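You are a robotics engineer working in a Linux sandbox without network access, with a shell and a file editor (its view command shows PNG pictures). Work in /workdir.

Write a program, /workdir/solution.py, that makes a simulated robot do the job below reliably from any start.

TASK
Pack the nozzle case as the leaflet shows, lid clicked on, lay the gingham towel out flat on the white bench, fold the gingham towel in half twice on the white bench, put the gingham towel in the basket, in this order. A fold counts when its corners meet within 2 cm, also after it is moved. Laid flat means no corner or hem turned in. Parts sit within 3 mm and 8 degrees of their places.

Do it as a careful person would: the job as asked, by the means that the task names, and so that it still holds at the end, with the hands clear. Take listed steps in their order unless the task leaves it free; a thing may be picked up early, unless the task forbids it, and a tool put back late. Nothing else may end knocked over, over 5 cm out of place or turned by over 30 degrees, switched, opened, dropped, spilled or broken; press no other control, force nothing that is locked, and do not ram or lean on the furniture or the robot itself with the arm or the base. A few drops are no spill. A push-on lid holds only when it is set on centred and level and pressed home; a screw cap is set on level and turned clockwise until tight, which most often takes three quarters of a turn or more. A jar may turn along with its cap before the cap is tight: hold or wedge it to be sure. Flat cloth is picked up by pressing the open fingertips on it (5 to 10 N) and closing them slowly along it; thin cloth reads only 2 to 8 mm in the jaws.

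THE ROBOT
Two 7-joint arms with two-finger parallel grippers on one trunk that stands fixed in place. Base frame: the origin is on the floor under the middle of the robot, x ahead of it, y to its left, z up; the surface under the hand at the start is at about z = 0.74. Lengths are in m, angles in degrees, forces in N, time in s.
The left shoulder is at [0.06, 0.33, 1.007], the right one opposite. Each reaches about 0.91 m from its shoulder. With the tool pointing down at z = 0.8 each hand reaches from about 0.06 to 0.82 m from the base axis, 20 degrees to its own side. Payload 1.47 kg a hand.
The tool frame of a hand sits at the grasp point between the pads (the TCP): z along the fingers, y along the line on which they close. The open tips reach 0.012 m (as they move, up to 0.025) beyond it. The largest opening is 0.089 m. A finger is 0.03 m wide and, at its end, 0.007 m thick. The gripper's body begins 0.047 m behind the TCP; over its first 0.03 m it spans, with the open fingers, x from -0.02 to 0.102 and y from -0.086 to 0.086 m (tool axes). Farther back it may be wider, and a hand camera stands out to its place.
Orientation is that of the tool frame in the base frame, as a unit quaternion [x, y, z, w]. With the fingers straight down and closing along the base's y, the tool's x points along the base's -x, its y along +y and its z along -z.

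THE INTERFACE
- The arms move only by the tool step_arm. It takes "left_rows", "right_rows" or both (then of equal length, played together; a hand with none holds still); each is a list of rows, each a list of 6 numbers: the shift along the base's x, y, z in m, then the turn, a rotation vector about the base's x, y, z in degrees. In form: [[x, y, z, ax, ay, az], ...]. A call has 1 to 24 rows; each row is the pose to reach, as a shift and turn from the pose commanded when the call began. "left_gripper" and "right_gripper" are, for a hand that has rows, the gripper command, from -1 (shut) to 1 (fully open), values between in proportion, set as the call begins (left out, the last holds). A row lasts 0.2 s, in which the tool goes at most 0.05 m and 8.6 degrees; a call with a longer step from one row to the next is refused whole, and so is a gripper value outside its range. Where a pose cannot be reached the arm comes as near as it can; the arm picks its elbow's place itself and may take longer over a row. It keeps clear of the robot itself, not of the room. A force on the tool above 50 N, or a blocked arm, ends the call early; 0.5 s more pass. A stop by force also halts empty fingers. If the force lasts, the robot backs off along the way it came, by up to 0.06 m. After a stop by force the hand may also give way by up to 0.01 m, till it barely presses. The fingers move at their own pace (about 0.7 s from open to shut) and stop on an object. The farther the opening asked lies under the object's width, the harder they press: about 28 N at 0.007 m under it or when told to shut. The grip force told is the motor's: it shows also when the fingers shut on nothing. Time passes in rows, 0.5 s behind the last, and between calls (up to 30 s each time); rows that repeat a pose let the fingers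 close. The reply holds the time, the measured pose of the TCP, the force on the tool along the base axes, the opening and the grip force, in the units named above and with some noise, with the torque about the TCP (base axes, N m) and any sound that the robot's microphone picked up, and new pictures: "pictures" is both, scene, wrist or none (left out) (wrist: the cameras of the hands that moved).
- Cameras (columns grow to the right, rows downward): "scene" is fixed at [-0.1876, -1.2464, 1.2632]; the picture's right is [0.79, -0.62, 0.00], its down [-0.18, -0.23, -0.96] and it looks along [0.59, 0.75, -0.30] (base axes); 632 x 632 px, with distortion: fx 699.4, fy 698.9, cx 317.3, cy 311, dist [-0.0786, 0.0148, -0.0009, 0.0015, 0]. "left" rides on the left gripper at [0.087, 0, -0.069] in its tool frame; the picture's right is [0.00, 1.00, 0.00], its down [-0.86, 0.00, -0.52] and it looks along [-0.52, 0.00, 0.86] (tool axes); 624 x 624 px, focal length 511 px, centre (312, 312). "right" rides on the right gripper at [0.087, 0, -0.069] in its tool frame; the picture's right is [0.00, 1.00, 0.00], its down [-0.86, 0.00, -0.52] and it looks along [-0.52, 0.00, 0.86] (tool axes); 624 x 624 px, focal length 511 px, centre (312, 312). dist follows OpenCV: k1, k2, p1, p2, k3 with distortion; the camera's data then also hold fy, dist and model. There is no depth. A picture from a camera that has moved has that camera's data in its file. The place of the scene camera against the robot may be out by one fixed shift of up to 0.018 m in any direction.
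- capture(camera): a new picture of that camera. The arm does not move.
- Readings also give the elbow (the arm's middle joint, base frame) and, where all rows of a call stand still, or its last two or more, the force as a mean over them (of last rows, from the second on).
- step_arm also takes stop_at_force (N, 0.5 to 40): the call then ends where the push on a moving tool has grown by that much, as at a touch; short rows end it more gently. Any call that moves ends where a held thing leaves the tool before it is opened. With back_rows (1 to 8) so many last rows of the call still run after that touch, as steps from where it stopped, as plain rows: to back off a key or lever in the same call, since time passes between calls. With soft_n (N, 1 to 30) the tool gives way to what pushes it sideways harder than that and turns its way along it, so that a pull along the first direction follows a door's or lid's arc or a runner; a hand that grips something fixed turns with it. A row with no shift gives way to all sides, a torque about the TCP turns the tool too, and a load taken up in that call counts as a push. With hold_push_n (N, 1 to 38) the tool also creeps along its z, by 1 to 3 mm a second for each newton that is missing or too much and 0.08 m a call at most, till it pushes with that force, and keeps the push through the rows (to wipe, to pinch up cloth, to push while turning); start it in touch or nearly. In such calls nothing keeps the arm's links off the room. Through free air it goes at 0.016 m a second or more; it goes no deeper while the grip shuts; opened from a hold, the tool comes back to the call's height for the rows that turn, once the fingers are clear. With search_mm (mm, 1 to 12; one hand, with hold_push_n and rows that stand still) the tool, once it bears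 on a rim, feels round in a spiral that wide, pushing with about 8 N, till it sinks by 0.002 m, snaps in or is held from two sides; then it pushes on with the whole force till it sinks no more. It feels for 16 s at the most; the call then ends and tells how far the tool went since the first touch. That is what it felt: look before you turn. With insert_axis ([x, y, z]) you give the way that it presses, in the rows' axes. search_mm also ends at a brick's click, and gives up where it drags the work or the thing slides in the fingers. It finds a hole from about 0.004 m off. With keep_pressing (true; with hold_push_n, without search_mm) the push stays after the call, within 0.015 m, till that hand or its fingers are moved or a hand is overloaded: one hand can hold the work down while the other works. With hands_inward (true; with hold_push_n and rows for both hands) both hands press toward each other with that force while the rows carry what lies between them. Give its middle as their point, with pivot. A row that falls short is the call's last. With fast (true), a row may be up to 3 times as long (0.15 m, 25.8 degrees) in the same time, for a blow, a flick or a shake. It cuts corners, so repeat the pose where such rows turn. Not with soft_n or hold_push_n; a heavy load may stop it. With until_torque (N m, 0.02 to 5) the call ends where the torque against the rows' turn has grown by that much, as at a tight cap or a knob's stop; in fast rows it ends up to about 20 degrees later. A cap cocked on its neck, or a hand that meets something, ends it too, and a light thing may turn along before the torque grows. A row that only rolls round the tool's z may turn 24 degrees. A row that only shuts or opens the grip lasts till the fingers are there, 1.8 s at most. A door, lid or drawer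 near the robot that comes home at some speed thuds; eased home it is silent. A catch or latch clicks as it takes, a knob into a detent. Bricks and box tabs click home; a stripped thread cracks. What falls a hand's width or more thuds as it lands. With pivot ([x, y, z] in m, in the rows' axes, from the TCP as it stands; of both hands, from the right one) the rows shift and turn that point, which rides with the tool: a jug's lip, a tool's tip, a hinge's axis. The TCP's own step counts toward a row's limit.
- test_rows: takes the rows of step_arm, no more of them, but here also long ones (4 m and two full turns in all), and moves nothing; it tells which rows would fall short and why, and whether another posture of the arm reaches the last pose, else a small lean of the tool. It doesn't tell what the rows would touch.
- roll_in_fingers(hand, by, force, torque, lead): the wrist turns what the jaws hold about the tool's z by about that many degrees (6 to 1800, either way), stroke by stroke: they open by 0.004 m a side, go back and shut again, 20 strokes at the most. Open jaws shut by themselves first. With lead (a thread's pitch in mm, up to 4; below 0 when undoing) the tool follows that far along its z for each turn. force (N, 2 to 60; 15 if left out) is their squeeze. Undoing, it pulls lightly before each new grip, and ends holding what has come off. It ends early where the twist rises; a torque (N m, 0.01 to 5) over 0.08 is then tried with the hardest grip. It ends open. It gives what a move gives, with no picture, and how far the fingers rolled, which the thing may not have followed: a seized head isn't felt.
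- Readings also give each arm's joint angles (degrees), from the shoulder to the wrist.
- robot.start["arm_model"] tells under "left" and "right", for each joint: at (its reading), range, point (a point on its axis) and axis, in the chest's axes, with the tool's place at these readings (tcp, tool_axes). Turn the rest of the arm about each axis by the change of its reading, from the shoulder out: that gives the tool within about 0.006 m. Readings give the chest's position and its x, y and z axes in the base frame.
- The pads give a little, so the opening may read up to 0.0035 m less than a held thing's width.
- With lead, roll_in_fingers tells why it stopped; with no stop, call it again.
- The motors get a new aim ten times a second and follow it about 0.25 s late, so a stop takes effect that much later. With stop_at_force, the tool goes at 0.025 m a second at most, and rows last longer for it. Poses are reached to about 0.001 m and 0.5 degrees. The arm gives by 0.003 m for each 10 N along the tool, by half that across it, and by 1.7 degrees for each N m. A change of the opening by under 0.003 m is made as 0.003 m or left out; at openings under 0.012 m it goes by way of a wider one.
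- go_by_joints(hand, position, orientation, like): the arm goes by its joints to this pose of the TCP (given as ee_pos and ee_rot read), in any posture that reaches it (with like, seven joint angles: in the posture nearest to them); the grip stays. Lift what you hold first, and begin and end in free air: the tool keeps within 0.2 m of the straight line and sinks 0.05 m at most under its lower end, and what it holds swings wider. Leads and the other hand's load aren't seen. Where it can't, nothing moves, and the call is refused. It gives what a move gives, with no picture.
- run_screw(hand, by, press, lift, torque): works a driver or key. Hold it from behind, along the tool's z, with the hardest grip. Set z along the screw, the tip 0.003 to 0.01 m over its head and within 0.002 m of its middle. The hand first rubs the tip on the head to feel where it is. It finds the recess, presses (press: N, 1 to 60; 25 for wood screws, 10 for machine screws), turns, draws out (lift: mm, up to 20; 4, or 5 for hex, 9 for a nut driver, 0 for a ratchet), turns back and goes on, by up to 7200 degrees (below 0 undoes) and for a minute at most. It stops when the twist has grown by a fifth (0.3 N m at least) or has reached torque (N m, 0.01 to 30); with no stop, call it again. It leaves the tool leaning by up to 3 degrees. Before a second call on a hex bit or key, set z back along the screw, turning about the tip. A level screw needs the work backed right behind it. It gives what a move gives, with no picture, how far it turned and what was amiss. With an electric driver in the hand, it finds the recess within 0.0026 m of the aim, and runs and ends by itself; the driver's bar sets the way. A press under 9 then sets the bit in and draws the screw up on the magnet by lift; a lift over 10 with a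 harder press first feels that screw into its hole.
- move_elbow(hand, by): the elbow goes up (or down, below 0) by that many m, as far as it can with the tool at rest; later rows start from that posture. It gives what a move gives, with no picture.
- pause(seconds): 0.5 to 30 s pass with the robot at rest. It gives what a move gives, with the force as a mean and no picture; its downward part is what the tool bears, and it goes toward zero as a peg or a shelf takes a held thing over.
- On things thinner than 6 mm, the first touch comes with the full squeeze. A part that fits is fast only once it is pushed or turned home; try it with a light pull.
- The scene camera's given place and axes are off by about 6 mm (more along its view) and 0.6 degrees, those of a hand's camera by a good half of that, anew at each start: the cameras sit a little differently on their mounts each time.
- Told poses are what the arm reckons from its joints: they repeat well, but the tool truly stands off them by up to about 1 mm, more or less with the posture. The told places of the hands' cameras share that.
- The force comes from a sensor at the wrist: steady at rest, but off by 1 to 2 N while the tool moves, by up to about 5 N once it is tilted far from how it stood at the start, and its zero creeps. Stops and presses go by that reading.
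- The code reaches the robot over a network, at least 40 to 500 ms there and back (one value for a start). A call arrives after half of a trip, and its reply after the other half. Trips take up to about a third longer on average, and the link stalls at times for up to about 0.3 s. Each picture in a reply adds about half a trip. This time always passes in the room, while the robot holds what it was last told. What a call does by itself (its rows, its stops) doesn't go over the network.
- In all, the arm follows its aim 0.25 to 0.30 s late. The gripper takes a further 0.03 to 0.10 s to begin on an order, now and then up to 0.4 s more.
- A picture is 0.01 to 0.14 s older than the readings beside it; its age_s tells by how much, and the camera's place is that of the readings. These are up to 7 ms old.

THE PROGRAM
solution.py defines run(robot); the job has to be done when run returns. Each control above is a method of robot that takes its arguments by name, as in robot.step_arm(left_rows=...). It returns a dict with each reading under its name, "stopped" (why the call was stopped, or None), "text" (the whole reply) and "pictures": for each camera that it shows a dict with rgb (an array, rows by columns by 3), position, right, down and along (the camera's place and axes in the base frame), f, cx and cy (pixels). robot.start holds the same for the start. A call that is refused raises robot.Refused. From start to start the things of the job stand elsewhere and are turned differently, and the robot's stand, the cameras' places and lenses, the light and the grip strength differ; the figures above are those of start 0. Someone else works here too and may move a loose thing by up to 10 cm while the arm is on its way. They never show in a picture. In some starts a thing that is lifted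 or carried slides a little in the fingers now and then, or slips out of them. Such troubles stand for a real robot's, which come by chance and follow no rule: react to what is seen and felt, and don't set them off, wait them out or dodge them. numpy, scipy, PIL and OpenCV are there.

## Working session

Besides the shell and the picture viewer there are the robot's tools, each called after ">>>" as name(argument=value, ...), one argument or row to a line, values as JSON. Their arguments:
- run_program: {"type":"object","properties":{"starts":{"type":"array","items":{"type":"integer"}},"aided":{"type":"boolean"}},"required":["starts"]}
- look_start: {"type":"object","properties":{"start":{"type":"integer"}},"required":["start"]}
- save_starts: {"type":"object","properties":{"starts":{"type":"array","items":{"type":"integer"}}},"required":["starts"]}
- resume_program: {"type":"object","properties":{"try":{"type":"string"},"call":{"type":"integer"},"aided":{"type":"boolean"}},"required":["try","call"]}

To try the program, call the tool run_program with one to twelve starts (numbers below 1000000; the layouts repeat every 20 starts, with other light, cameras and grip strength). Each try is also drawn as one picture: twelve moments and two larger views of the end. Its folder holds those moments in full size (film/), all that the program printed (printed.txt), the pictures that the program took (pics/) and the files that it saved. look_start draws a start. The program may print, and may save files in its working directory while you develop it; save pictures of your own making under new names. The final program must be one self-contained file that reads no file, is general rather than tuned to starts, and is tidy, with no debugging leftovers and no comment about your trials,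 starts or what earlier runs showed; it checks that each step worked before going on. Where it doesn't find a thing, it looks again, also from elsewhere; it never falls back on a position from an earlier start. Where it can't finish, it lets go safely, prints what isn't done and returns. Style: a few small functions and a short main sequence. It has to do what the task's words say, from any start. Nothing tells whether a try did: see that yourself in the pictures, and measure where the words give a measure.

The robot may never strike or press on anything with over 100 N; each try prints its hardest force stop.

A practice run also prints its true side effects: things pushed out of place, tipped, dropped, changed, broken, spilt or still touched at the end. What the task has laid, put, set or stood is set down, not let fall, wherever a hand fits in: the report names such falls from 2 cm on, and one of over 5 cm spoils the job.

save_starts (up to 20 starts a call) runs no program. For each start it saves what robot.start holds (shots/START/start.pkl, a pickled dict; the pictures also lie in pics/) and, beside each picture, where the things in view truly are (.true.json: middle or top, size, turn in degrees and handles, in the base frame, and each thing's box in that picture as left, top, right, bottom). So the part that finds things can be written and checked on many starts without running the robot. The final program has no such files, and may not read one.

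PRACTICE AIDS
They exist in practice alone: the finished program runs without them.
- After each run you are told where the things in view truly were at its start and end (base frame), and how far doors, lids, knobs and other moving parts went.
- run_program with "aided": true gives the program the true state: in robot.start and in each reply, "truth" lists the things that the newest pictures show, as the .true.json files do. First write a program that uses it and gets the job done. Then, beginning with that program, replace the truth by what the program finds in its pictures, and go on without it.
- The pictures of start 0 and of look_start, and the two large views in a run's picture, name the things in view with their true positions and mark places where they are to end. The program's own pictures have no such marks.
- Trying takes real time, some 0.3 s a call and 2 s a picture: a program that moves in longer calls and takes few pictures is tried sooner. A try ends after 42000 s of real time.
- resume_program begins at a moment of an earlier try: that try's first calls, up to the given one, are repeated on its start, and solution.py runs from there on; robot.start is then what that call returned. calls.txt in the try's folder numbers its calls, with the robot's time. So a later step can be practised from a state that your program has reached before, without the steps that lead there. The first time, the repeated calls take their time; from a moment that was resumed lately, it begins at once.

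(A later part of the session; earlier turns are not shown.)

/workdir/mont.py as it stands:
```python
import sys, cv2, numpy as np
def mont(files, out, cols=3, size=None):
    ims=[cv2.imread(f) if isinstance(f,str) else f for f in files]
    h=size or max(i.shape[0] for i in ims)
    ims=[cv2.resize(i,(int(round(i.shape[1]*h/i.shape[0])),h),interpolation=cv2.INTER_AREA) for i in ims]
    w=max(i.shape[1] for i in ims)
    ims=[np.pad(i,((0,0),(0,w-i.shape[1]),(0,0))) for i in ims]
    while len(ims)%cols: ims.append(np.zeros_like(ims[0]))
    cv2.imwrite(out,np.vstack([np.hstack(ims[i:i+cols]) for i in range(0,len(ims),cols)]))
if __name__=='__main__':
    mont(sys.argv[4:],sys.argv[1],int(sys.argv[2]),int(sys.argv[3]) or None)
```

View /workdir/v/a.png

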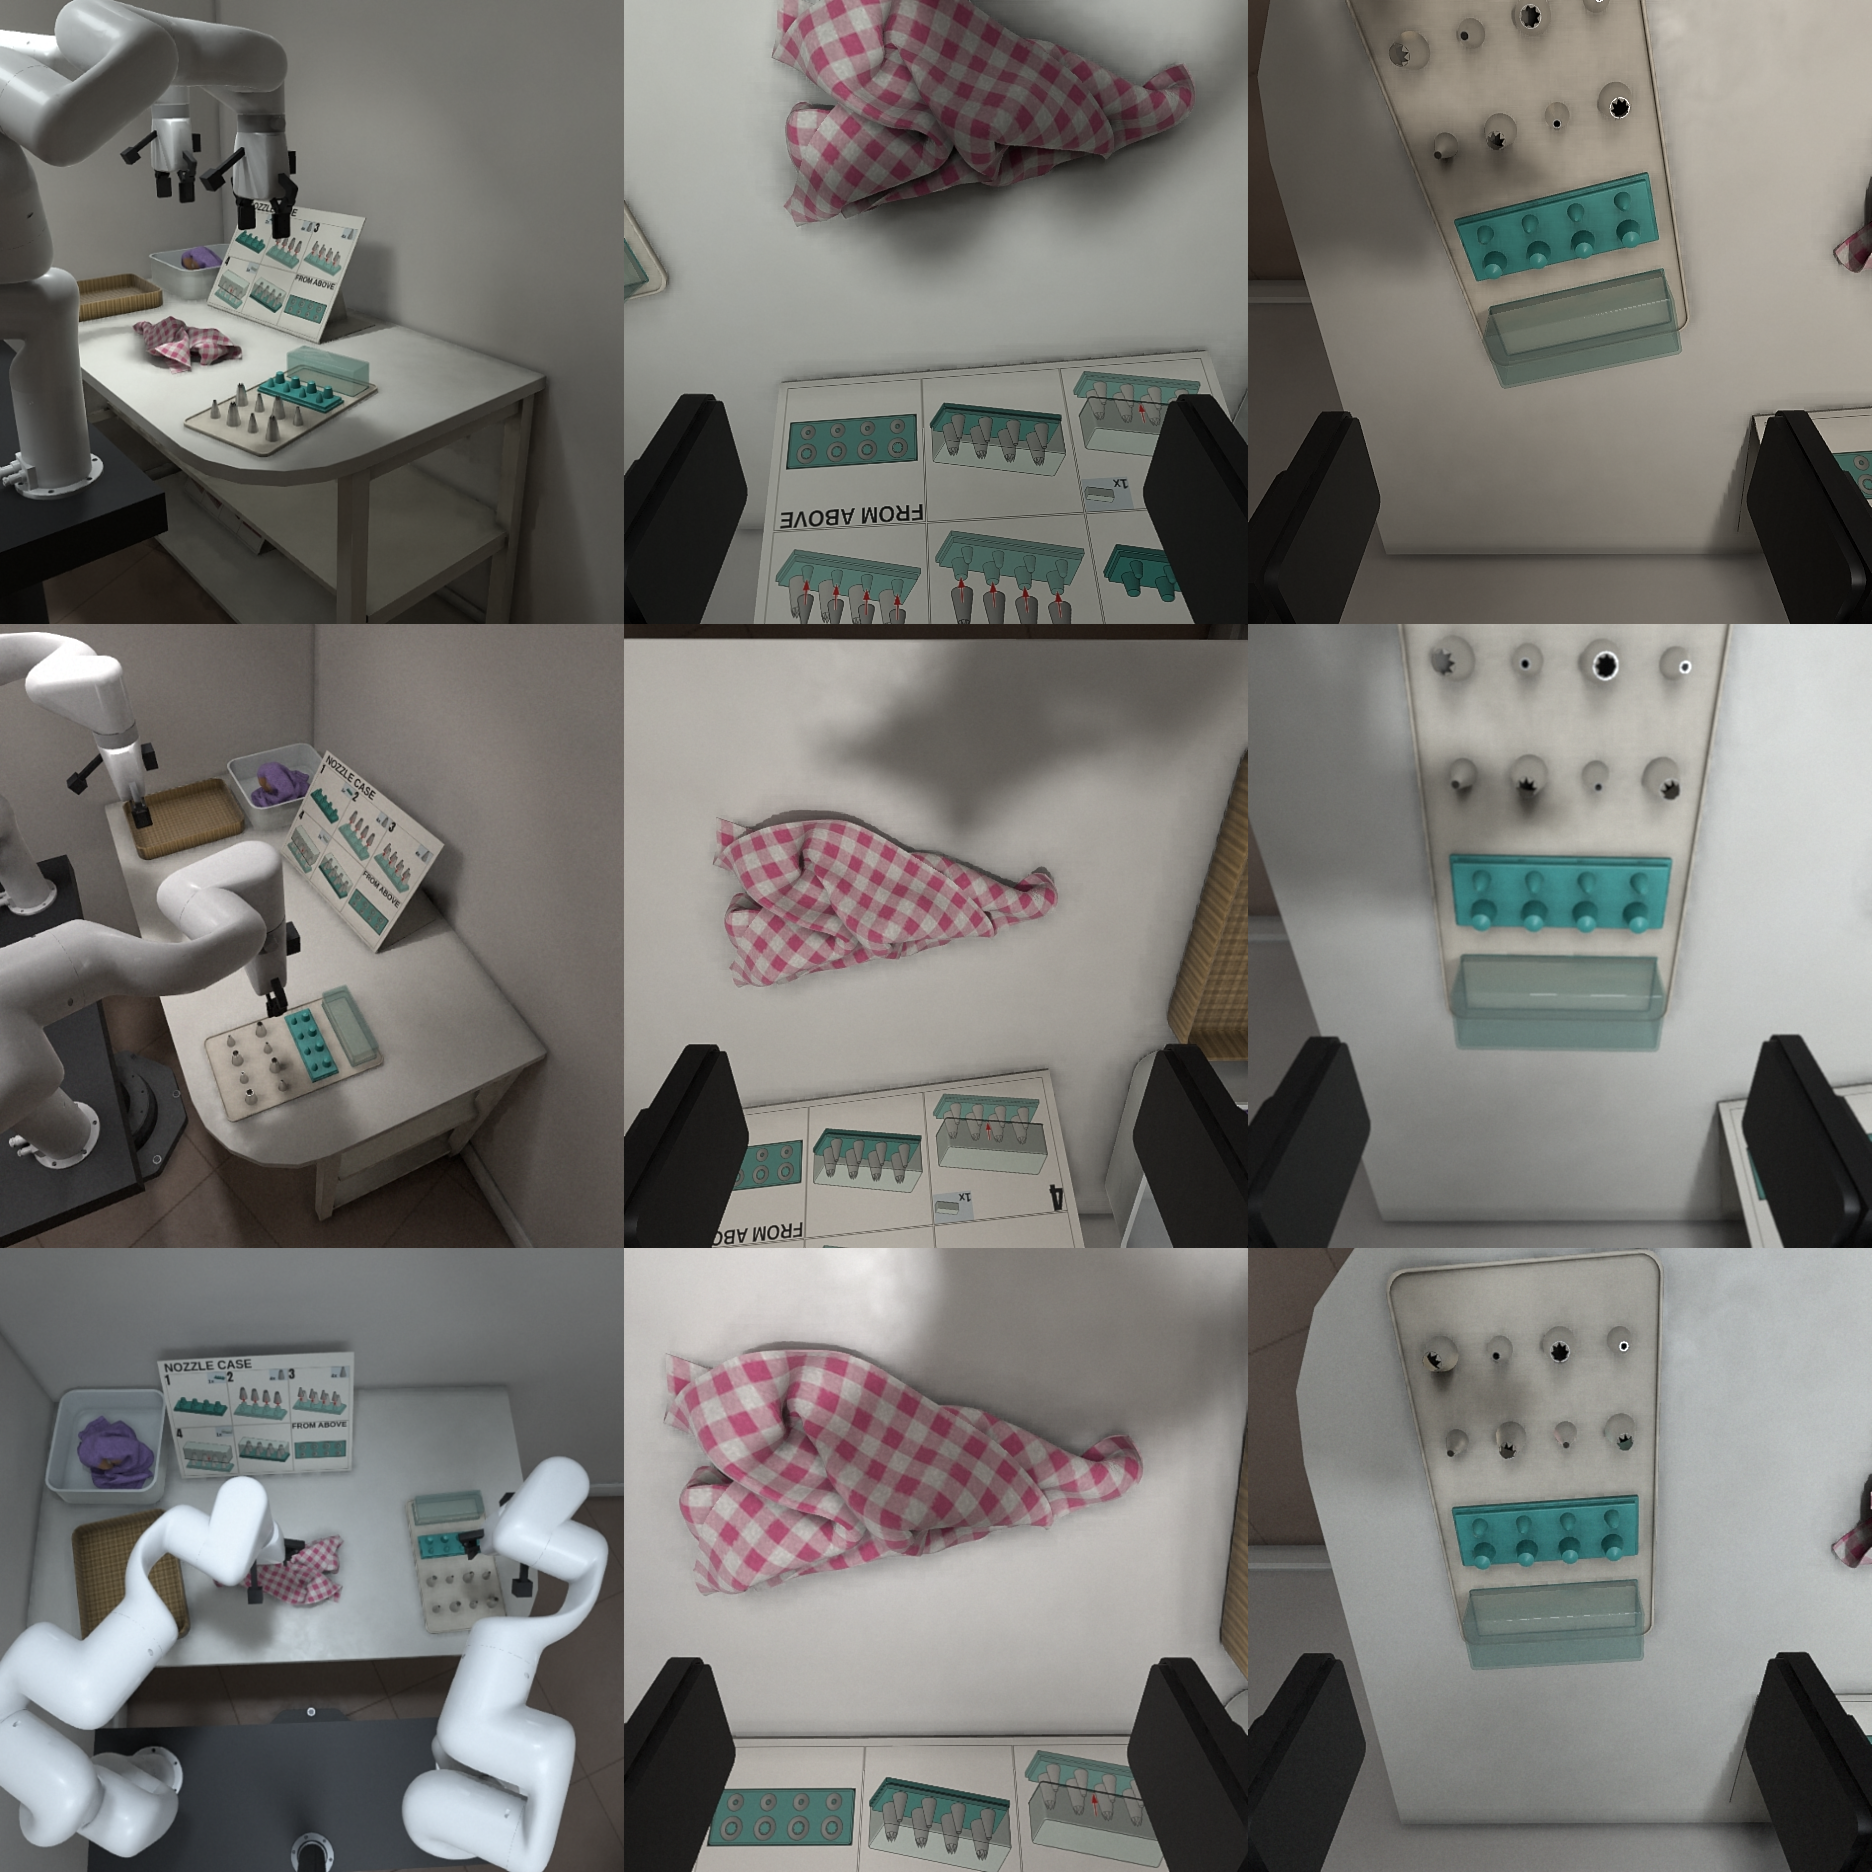

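View /workdir/v/b.png

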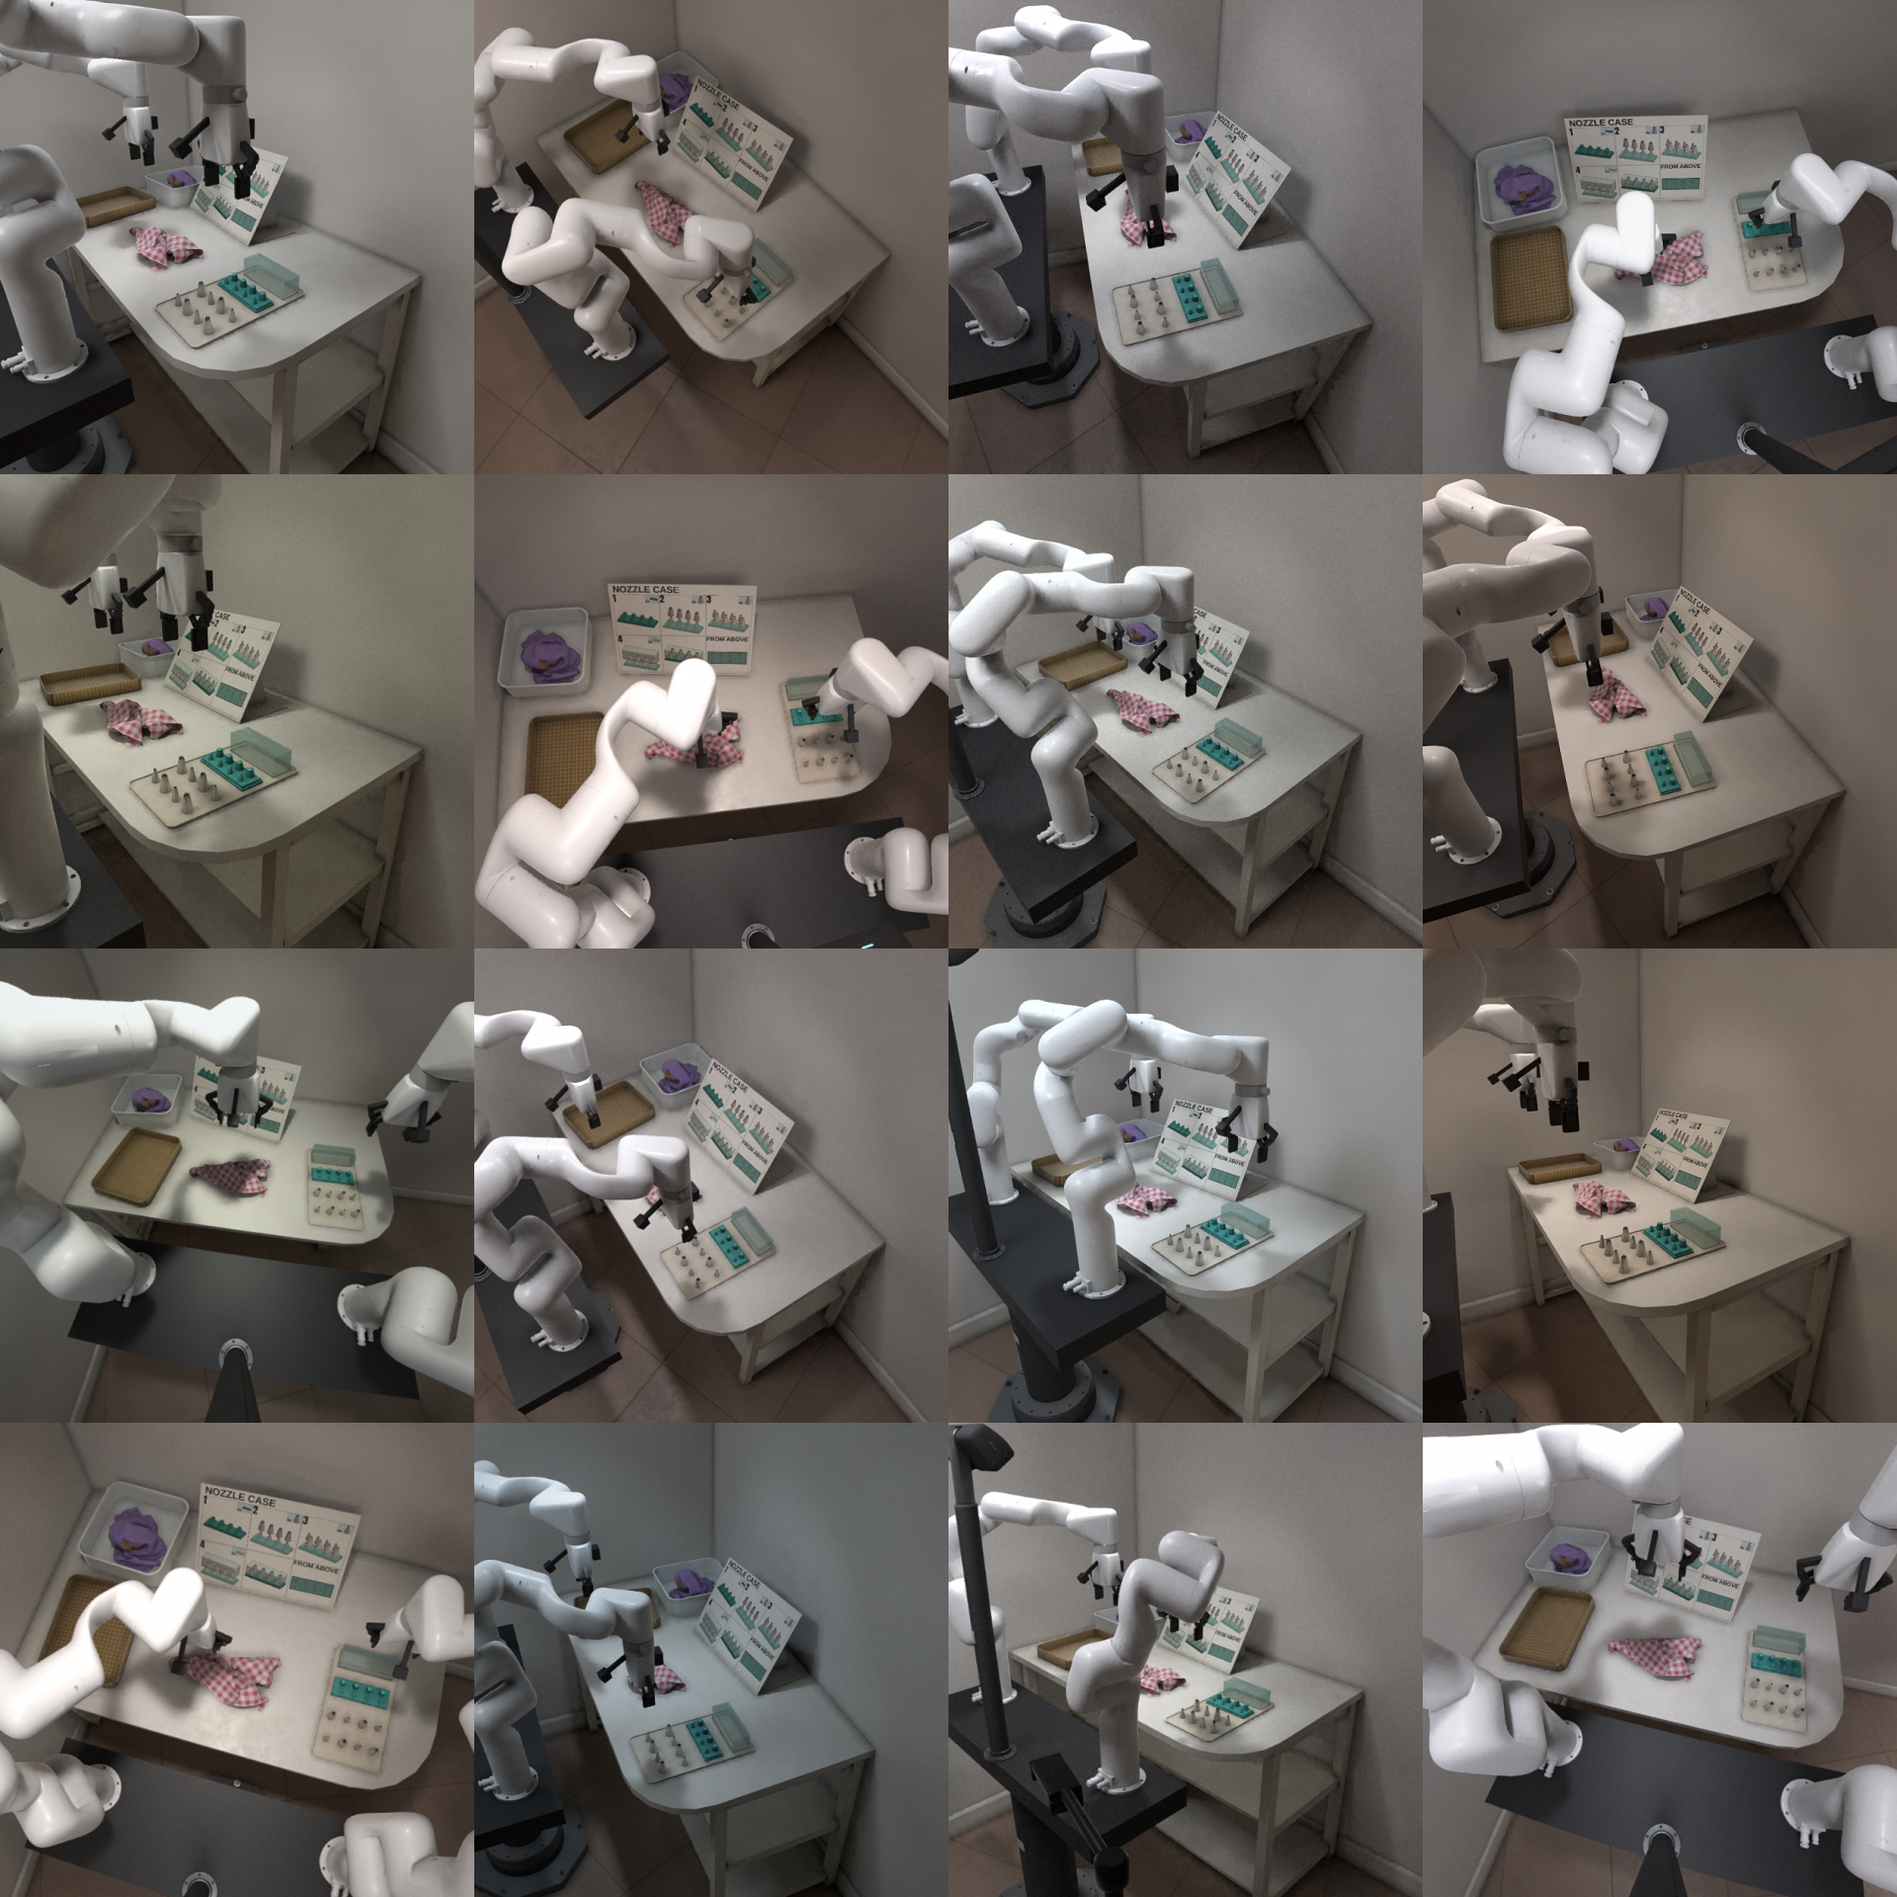

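```bash
cd /workdir; mkdir -p parts; cat > parts/dev0.py <<'E'
import numpy as np, cv2, pickle, time, os, sys
from scipy.spatial.transform import Rotation as Rot

def down(yaw=0., pitch=0., roll=0.):
    return Rot.from_euler('z',yaw,degrees=True)*Rot.from_euler('y',-pitch,degrees=True)*Rot.from_euler('x',roll,degrees=True)*Rot.from_quat([0,1,0,0])

class Bot:
    def __init__(s, robot):
        s.r=robot; s.last=robot.start; s.n=0
    def pos(s,h): return np.array(s.last[h+'_ee_pos'])
    def rot(s,h): return Rot.from_quat(s.last[h+'_ee_rot'])
    def step(s,**k):
        s.last=s.r.step_arm(**k)
        if s.last['stopped']: print('STOP',s.last['stopped'])
        return s.last
    def move(s, step=0.045, grip=None, hold=0, kw={}, **goals):
        n=1; D={}
        for h,(p,R) in goals.items():
            d=np.array(p)-s.pos(h); rv=(R*s.rot(h).inv()).as_rotvec(degrees=True) if R is not None else np.zeros(3)
            D[h]=np.r_[d,rv]; n=max(n,int(np.ceil(np.linalg.norm(d)/step)),int(np.ceil(np.linalg.norm(rv)/8)))
        m=min(n,24-hold)
        k={h+'_rows':[(D[h]*i/n).tolist() for i in list(range(1,m+1))+[m]*hold] for h in D}
        if grip is not None:
            for h in D: k[h+'_gripper']=grip
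        s.step(**k,**kw)
        if m<n and not s.last['stopped']: return s.move(step,grip,hold,kw,**goals)
        return s.last
    def snap(s,cam,name=None):
        r=s.r.capture(camera=cam); p=r['pictures'][cam]
        s.n+=1
        pickle.dump(r,open(f'{name or s.n}_{cam}.pkl','wb'))
        return p
    def say(s,h,tag=''):
        l=s.last; print(tag,'t',l['time_s'],h,l[h+'_ee_pos'],'F',l[h+'_contact_force'],'open',l[h+'_opening'],'gf',l[h+'_gripper_force'])
E
cat parts/dev0.py > solution.py; cat >> solution.py <<'E'
def run(robot):
    b=Bot(robot)
    print(os.getcwd(), sys.version, os.path.exists('/workdir/parts'), [a for a in dir(robot) if not a.startswith('_')])
    t=time.time()
    b.move(left=([0.52,0.06,1.0],down(0,35)), right=([0.42,-0.38,0.88],down(0,0)))
    print(b.last['text'], b.last.keys(), time.time()-t)
    b.snap('left'); b.snap('right')
    b.move(left=([0.46,0.03,1.2],down(0,-31)), right=([0.50,-0.38,0.84],down(0,0)))
    b.snap('left'); b.snap('right')
    b.move(right=([0.47,-0.38,0.83],down(0,25)))
    b.snap('right')
    b.move(right=([0.50,-0.38,0.86],down(90,0)),grip=-1)
    b.snap('right')
    print(b.last['text'], time.time()-t)
    b.move(right=([0.46,-0.38,1.0],down(0,-31)),grip=1)
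    r=robot.capture(camera='right'); print(r.keys(), r['text'], r.get('truth'))
E
```

```text
(no output)
```

>>> run_program(
  starts=[3],
  aided=true,
)

```text
start 3: the program ran to its end; ended at 15 s after 12 calls; force stops 0; side effects: none; picture: runs/002_start3/film.png
truly, at the start (base frame, m): nozzle case middle [0.501, -0.38, 0.76], turned -90.0 degrees; large piping nozzle middle [0.416, -0.315, 0.764], turned -90.0 degrees; large piping nozzle middle [0.351, -0.358, 0.764], turned -90.0 degrees; large piping nozzle middle [0.416, -0.401, 0.764], turned -90.0 degrees; large piping nozzle middle [0.351, -0.444, 0.764], turned -90.0 degrees; small piping nozzle middle [0.351, -0.315, 0.759], turned -90.0 degrees; small piping nozzle middle [0.416, -0.358, 0.759], turned -90.0 degrees; small piping nozzle middle [0.351, -0.401, 0.759], turned -90.0 degrees; small piping nozzle middle [0.416, -0.444, 0.759], turned -90.0 degrees; nozzle case lid middle [0.586, -0.38, 0.769], turned -90.0 degrees; gingham towel middle [0.454, -0.027, 0.762], its own corners [[0.441, -0.002, 0.741], [0.523, -0.15, 0.745], [0.374, -0.132, 0.741], [0.417, 0.143, 0.761]], 21% lying open; white bench top [0.596, -0.005, 0.74], turned -90.0 degrees; basket top [0.452, 0.423, 0.745], turned -82.0 degrees; draining tray middle [0.461, -0.38, 0.744], turned -90.0 degrees; nozzle leaflet middle [0.792, 0.028, 0.873], turned -95.0 degrees; basket middle [0.452, 0.423, 0.762], turned -82.0 degrees
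truly, at the end (base frame, m): nozzle case middle [0.47, -0.379, 0.76], turned -92.0 degrees; large piping nozzle middle [0.416, -0.315, 0.764], turned -90.0 degrees; large piping nozzle middle [0.351, -0.358, 0.764], turned -90.0 degrees; large piping nozzle middle [0.416, -0.401, 0.764], turned -90.0 degrees; large piping nozzle middle [0.351, -0.444, 0.764], turned -90.0 degrees; small piping nozzle middle [0.351, -0.315, 0.759], turned -90.0 degrees; small piping nozzle middle [0.416, -0.358, 0.759], turned -90.0 degrees; small piping nozzle middle [0.351, -0.401, 0.759], turned -90.0 degrees; small piping nozzle middle [0.416, -0.444, 0.759], turned -90.0 degrees; nozzle case lid middle [0.586, -0.38, 0.769], turned -90.0 degrees; gingham towel middle [0.454, -0.027, 0.762], its own corners [[0.441, -0.002, 0.741], [0.523, -0.15, 0.745], [0.374, -0.132, 0.741], [0.417, 0.143, 0.761]], 21% lying open; white bench top [0.596, -0.005, 0.74], turned -90.0 degrees; basket top [0.452, 0.423, 0.745], turned -82.0 degrees; draining tray middle [0.461, -0.38, 0.744], turned -90.0 degrees
right_joint angles: [-18.1, 3.8, 11.6, 131.9, -1.1, 44.2, 84.2]
right_elbow: [0.131, -0.3421, 1.2961]
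right joints allow a turn about the tool's z of: [90.0, -260.0]
chest position: [-0.0, 0.0001, 1.0069]
chest axes: [[1.0, 0.0, 0.0], [0.0, 1.0, 0.0], [0.0, 0.0, 1.0]] 46.399943590164185
dict_keys(['stopped', 'text', 'taken', 'truth', 'pictures']) taken [{'name': 'nozzle case', 'centre': [0.47, -0.379, 0.76], 'size': [0.158, 0.057, 0.033], 'yaw': -92.0, 'tilt': 0, 'foot_top_z': [0.744, 0.777]}, {'name': 'large piping nozzle', 'centre': [0.416, -0.315, 0.764], 'size': [0.025, 0.025, 0.04], 'yaw': -90.0, 'tilt': 0, 'foot_top_z': [0.744, 0.784]}, {'name': 'large piping nozzle', 'centre': [0.351, -0.358, 0.764], 'size': [0.025, 0.025, 0.04], 'yaw': -90.0, 'tilt': 0, 'foot_top_z': [0.744, 0.784]}, {'name': 'large piping nozzle', 'centre': [0.416, -0.401, 0.764], 'size': [0.025, 0.025, 0.04], 'yaw': -90.0, 'tilt': 0, 'foot_top_z': [0.744, 0.784]}, {'name': 'large piping nozzle', 'centre': [0.351, -0.444, 0.764], 'size': [0.025, 0.025, 0.04], 'yaw': -90.0, 'tilt': 0, 'foot_top_z': [0.744, 0.784]}, {'name': 'small piping nozzle', 'centre': [0.351, -0.315, 0.759], 'size': [0.019, 0.019, 0.031], 'yaw': -90.0, 'tilt': 0, 'foot_top_z': [0.744, 0.775]}, {'name': 'small piping nozzle', 'centre': [0.416, -0.358, 0.759], 'size': [0.019, 0.019, 0.031], 'yaw': -90.0, 'tilt': 0, 'foot_top_z': [0.744, 0.775]}, {'name': 'small piping nozzle', 'centre': [0.351, -0.401, 0.759], 'size': [0.019, 0.019, 0.031], 'yaw': -90.0, 'tilt': 0, 'foot_top_z': [0.744, 0.775]}, {'name': 'small piping nozzle', 'centre': [0.416, -0.444, 0.759], 'size': [0.019, 0.019, 0.031], 'yaw': -90.0, 'tilt': 0, 'foot_top_z': [0.744, 0.775]}, {'name': 'nozzle case lid', 'centre': [0.586, -0.38, 0.769], 'size': [0.157, 0.056, 0.051], 'yaw': -90.0, 'tilt': 0, 'foot_top_z': [0.744, 0.795]}, {'name': 'gingham towel', 'centre':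 [0.454, -0.027, 0.762], 'corners': [[0.534, -0.141, 0.749], [0.455, 0.149, 0.76], [0.417, 0.143, 0.761], [0.374, -0.132, 0.741]], 'top_z': 0.811, 'own_corners': [[0.441, -0.002, 0.741], [0.523, -0.15, 0.745], [0.374, -0.132, 0.741], [0.417, 0.143, 0.761]], 'lies_open': 0.21}, {'name': 'white bench', 'top': [0.596, -0.005, 0.74], 'size': [1.18, 0.68], 'yaw': -90.0}, {'name': 'basket', 'top': [0.452, 0.423, 0.745], 'size': [0.225, 0.3], 'yaw': -82.0}, {'name': 'draining tray', 'centre': [0.461, -0.38, 0.744], 'size': [0.19, 0.33, 0.008], 'yaw': -90.0, 'tilt': 0, 'foot_top_z': [0.74, 0.748]}]
```

```bash
cd /workdir; ls -R runs | head -50; cat runs/002_start3/printed.txt | cut -c1-400 | head -40; cat runs/002_start3/calls.txt | cut -c1-250; python3 mont.py v/a.png 3 624 runs/002_start3/pics/*.png
```

```text
runs:
002_start3

runs/002_start3:
1_left.pkl
2_right.pkl
3_left.pkl
4_right.pkl
5_right.pkl
6_right.pkl
calls.txt
film
film.png
pics
printed.txt
solution.py

runs/002_start3/film:
00_0s.png
01_0s.png
02_5s.png
03_5s.png
04_5s.png
05_5s.png
06_11s.png
07_11s.png
08_11s.png
09_11s.png
10_15s.png
11_15s.png

runs/002_start3/pics:
000_left.json
000_left.png
000_right.json
000_right.png
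000_scene.json
000_scene.png
002_left.json
002_left.png
003_right.json
003_right.png
005_left.json
005_left.png
007_right.json
007_right.png
009_right.json
009_right.png
012_right.json
012_right.png
/workdir/runs/002_start3 3.13.15 (main, Aug  5 2026, 12:25:43) [GCC 15.3.0] True ['Refused', 'start']
time_s: 1.7
left_ee_pos: [0.5201, 0.0605, 1.0005]
left_ee_rot: [0.001, 0.954, -0.002, 0.3]
left_contact_force: [-1.9, 0.7, 2.4]
left_wrist_torque: [-0.07, -0.04, -0.06]
left_opening: 0.0888
left_gripper_force: 0.0
left_joint angles: [26.7, -5.7, 7.9, 128.8, -35.6, 32.1, -119.0]
left_elbow: [0.0772, 0.3129, 1.304]
right_ee_pos: [0.4196, -0.3795, 0.8804]
right_ee_rot: [0.0, 1.0, 0.0, -0.001]
right_contact_force: [-0.1, -0.1, 0.2]
right_wrist_torque: [0.02, -0.01, 0.0]
right_opening: 0.0888
right_gripper_force: 0.0
right_joint angles: [-58.8, -20.5, 50.4, 145.5, 20.6, 49.9, 156.0]
right_elbow: [0.0581, -0.2479, 1.293]
left joints allow a turn about the tool's z of: [50.0, -290.0]
right joints allow a turn about the tool's z of: [50.0, -350.0]
chest position: [-0.0001, 0.0001, 1.0069]
chest axes: [[1.0, 0.0, 0.0001], [0.0, 1.0, 0.0], [-0.0001, 0.0, 1.0]] dict_keys(['stopped', 'text', 'time_s', 'left_ee_pos', 'left_ee_rot', 'left_contact_force', 'left_wrist_torque', 'left_opening', 'left_gripper_force', 'left_joint angles', 'left_elbow', 'right_ee_pos', 'right_ee_rot', 'right_contact_force', 'right_wrist_torque', 'right_opening', 'right_gripper_force', 'right_joint angles', 'rig
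time_s: 11.1
left_ee_pos: [0.4703, 0.0351, 1.1636]
left_ee_rot: [0.0, 0.987, 0.002, -0.163]
left_contact_force: [0.7, -0.7, -1.1]
left_wrist_torque: [0.12, 0.16, -0.04]
left_opening: 0.0888
left_gripper_force: 0.0
left_joint angles: [27.2, 34.9, 7.6, 33.5, 7.5, 127.5, -142.2]
left_elbow: [0.2439, 0.2281, 1.2182]
right_ee_pos: [0.5002, -0.3805, 0.8588]
right_ee_rot: [0.708, -0.707, 0.001, -0.001]
right_contact_force: [0.2, 0.0, 0.2]
right_wrist_torque: [0.0, 0.02, -0.02]
right_opening: 0.0
right_gripper_force: 17.6
right_joint angles: [-18.1, 3.8, 11.6, 131.9, -1.1, 44.2, 84.2]
right_elbow: [0.131, -0.3421, 1.2961]
right joints allow a turn about the tool's z of: [90.0, -260.0]
1 1.7 s step_arm
2 2.0 s capture
3 2.4 s capture
4 5.0 s step_arm
5 5.2 s capture
6 5.7 s capture
7 7.4 s step_arm
8 7.7 s capture
9 11.1 s step_arm
10 11.3 s capture
11 14.7 s step_arm
12 15.0 s capture
```

View /workdir/v/a.png

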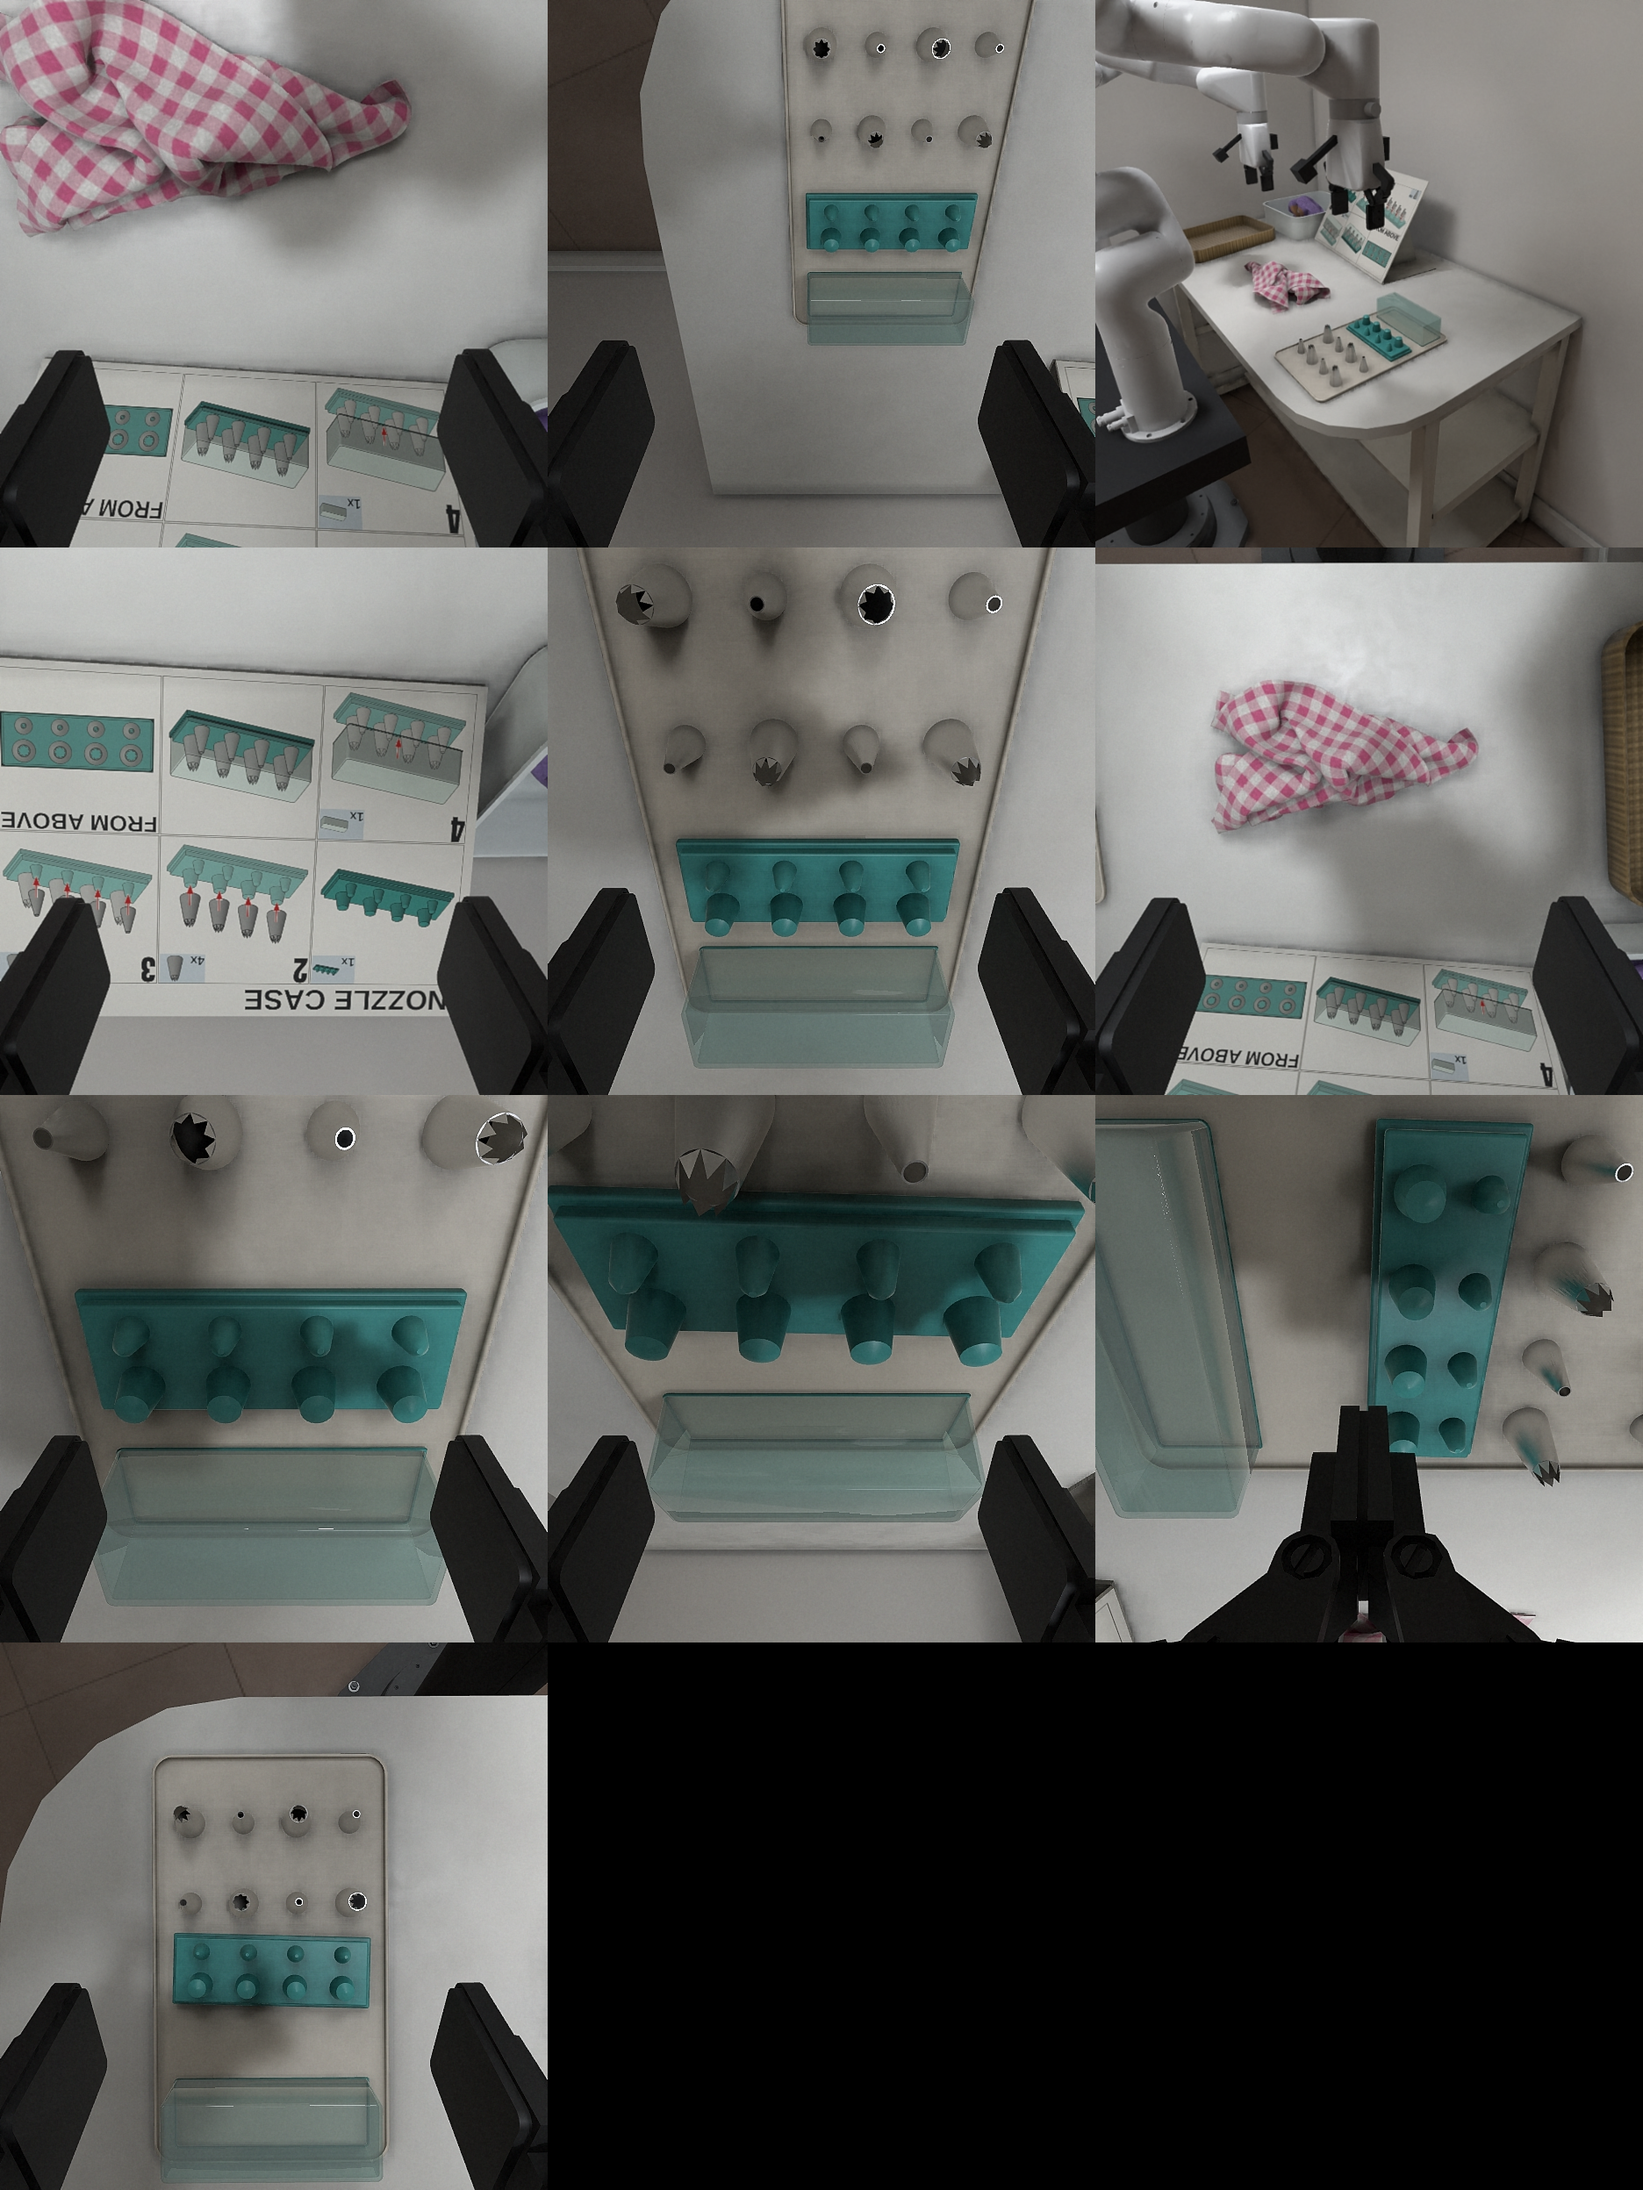

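```bash
cd /workdir; python3 - <<'E'
import pickle
for s in range(20):
    d=pickle.load(open(f'shots/{s}/start.pkl','rb'))
    print(s,d['left_joint angles'],d['right_joint angles'])
E
cat > exp1.py <<'E'
exec(open('/workdir/parts/dev0.py').read())
def truth(b,name,cam='scene'):
    r=b.r.capture(camera=cam)
    return [t for t in r['truth'] if t['name']==name]
def turn(b,h,total,p=None):
    n=int(np.ceil(abs(total)/8)); d=np.zeros(3) if p is None else np.array(p)-b.pos(h)
    b.step(**{h+'_rows':[list(d*i/n)+[0,0,total*i/n] for i in range(1,n+1)]})
def run(robot):
    b=Bot(robot); s=int(os.getcwd().split('start')[-1]); t0=time.time()
    T=robot.start['truth']
    if s==3:
        tw=[t for t in T if t['name']=='gingham towel'][0]; c=np.array(tw['own_corners'])
        b.move(left=([0.40,0.05,0.92],down(0,-10)))
        b.snap('left')
        b.move(left=([0.40,-0.08,0.92],down(0,-10)))
        b.snap('left')
        p=c[3]+[0.003,-0.008,0]
        b.move(left=([p[0],p[1],0.83],down(0)),grip=-0.1)
        b.snap('left')
        b.move(left=([p[0],p[1],0.755],down(0)),step=0.01,kw=dict(stop_at_force=4)); b.say('left','touch')
        b.step(left_rows=[[0]*6]*3,hold_push_n=6); b.say('left','push')
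        b.step(left_rows=[[0]*6]*5,hold_push_n=6,left_gripper=-1); b.say('left','shut')
        b.move(left=([p[0],p[1],0.85],down(0))); b.say('left','lift'); b.snap('left')
        print(truth(b,'gingham towel'),time.time()-t0)
        b.move(left=([0.42,0.05,1.22],down(0)),hold=4); b.say('left','up')
        print(truth(b,'gingham towel'),time.time()-t0)
        b.snap('left')
        b.move(right=([0.42,-0.33,1.0],down(90,50)))
        b.snap('right')
        print(b.last['text'])
    else:
        case=[t for t in T if t['name']=='nozzle case'][0]
        print(b.last['right_joint angles'])
        turn(b,'right',180 if b.last['right_joint angles'][6]>0 else -180)
        print(b.last['right_joint angles'])
        cx,cy,_=case['centre']
        b.move(right=([cx-0.0,cy,0.95],down(180,20)));b.snap('right')
        b.move(right=([cx-0.0,cy,0.87],down(180,10)));b.snap('right')
        N=[t for t in truth(b,'large piping nozzle')]
        p=np.array(N[0]['centre'])
        b.move(right=([p[0],p[1],0.83],down(180)),grip=-0.2);b.snap('right')
        b.move(right=([p[0],p[1],0.778],down(180)),hold=1);b.snap('right');b.say('right')
        b.step(right_rows=[[0]*6],right_gripper=-1);b.say('right','shut')
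        b.move(right=([p[0],p[1],0.83],down(180)));b.snap('right');b.say('right')
        print(truth(b,'large piping nozzle','right'))
        case=truth(b,'nozzle case','scene')[0];cx,cy,_=case['centre']
        b.move(right=([cx+0.013,cy+0.057,0.82],down(180)));b.snap('right');b.say('right')
        b.move(right=([cx+0.013,cy+0.057,0.78],down(180)),step=0.004,kw=dict(stop_at_force=4));b.snap('right');b.say('right')
        b.step(right_rows=[[0]*6],right_gripper=-0.35);b.say('right','open')
        b.move(right=([cx+0.013,cy+0.057,0.85],down(180)));b.snap('right')
        print(truth(b,'large piping nozzle','right'))
        print(b.last['text'])
    print('real',t0,time.time()-t0)
E
cp exp1.py solution.py
```

```text
0 [25.4, 5.1, 12.3, 92.6, -1.2, 82.4, -142.2] [60.5, -32.9, -45.6, 120.1, -23.0, 84.7, -157.9]
1 [43.3, -16.7, -6.3, 113.8, -1.9, 82.8, -142.6] [71.6, -29.3, -60.9, 120.7, -26.0, 76.1, -159.1]
2 [28.5, -0.8, 4.1, 113.1, 0.1, 67.7, -147.4] [-66.2, -34.7, 47.0, 119.0, 24.7, 86.5, 153.8]
3 [29.1, 0.7, 5.0, 108.0, -0.1, 71.2, -145.8] [-62.6, -28.0, 34.7, 122.4, 15.6, 81.5, 146.4]
4 [32.0, 11.9, 10.8, 83.3, -2.3, 85.1, -137.3] [-60.5, -27.5, 27.6, 133.6, 13.0, 71.6, 140.2]
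5 [13.0, 19.4, 26.1, 85.4, -8.8, 77.2, -140.2] [-68.1, -21.6, 43.4, 112.1, 14.8, 84.1, 151.6]
6 [37.9, -21.8, -16.4, 127.5, -6.2, 73.5, -155.6] [83.3, -18.4, -51.3, 121.0, -15.1, 71.4, -141.6]
7 [39.0, -15.8, -14.6, 124.7, -4.1, 70.6, -153.7] [77.8, -36.0, -45.2, 123.5, -24.8, 84.2, -138.6]
8 [48.2, -16.3, -10.2, 116.2, -2.9, 80.0, -141.1] [77.3, -37.5, -45.7, 126.3, -26.0, 82.6, -138.2]
9 [28.9, 0.4, 4.7, 110.1, 0.0, 69.6, -146.4] [-64.1, -41.9, 37.9, 124.6, 24.2, 90.6, 146.3]
10 [27.8, -3.3, 3.2, 114.1, 0.2, 69.2, -149.1] [79.6, -32.3, -45.1, 118.0, -22.4, 86.3, -139.4]
11 [28.9, -1.0, 4.0, 109.5, 0.0, 71.4, -147.2] [63.5, -30.5, -49.0, 121.0, -22.8, 80.8, -157.5]
12 [42.2, -14.2, -4.3, 112.0, -1.0, 82.1, -141.7] [-63.6, -33.2, 44.2, 123.2, 22.5, 82.6, 152.4]
13 [31.5, 10.2, 10.1, 88.5, -1.8, 81.4, -138.3] [-81.1, -25.8, 50.5, 120.4, 20.1, 77.6, 141.9]
14 [39.5, -15.0, -13.9, 116.1, -3.6, 78.5, -153.2] [90.2, -46.6, -52.4, 119.1, -35.2, 93.1, -133.7]
15 [39.7, -12.0, -13.4, 122.8, -2.9, 68.9, -152.6] [-70.6, 25.3, 88.0, 106.0, -26.4, 74.8, -155.4]
16 [40.2, -7.5, 1.0, 104.4, 0.2, 82.9, -138.7] [-57.7, -27.2, 41.1, 129.4, 18.4, 72.7, 154.3]
17 [60.6, -19.8, -21.5, 119.1, -7.1, 79.6, -138.3] [79.0, -33.8, -47.9, 127.0, -24.9, 78.3, -138.3]
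18 [54.5, -10.9, -24.9, 112.5, -4.6, 77.5, -149.0] [80.2, -34.5, -44.7, 116.2, -23.4, 89.8, -138.7]
19 [27.1, -3.8, 3.1, 117.7, 0.3, 66.0, -149.9] [75.3, -41.6, -40.9, 120.4, -26.1, 93.0, -139.1]
```

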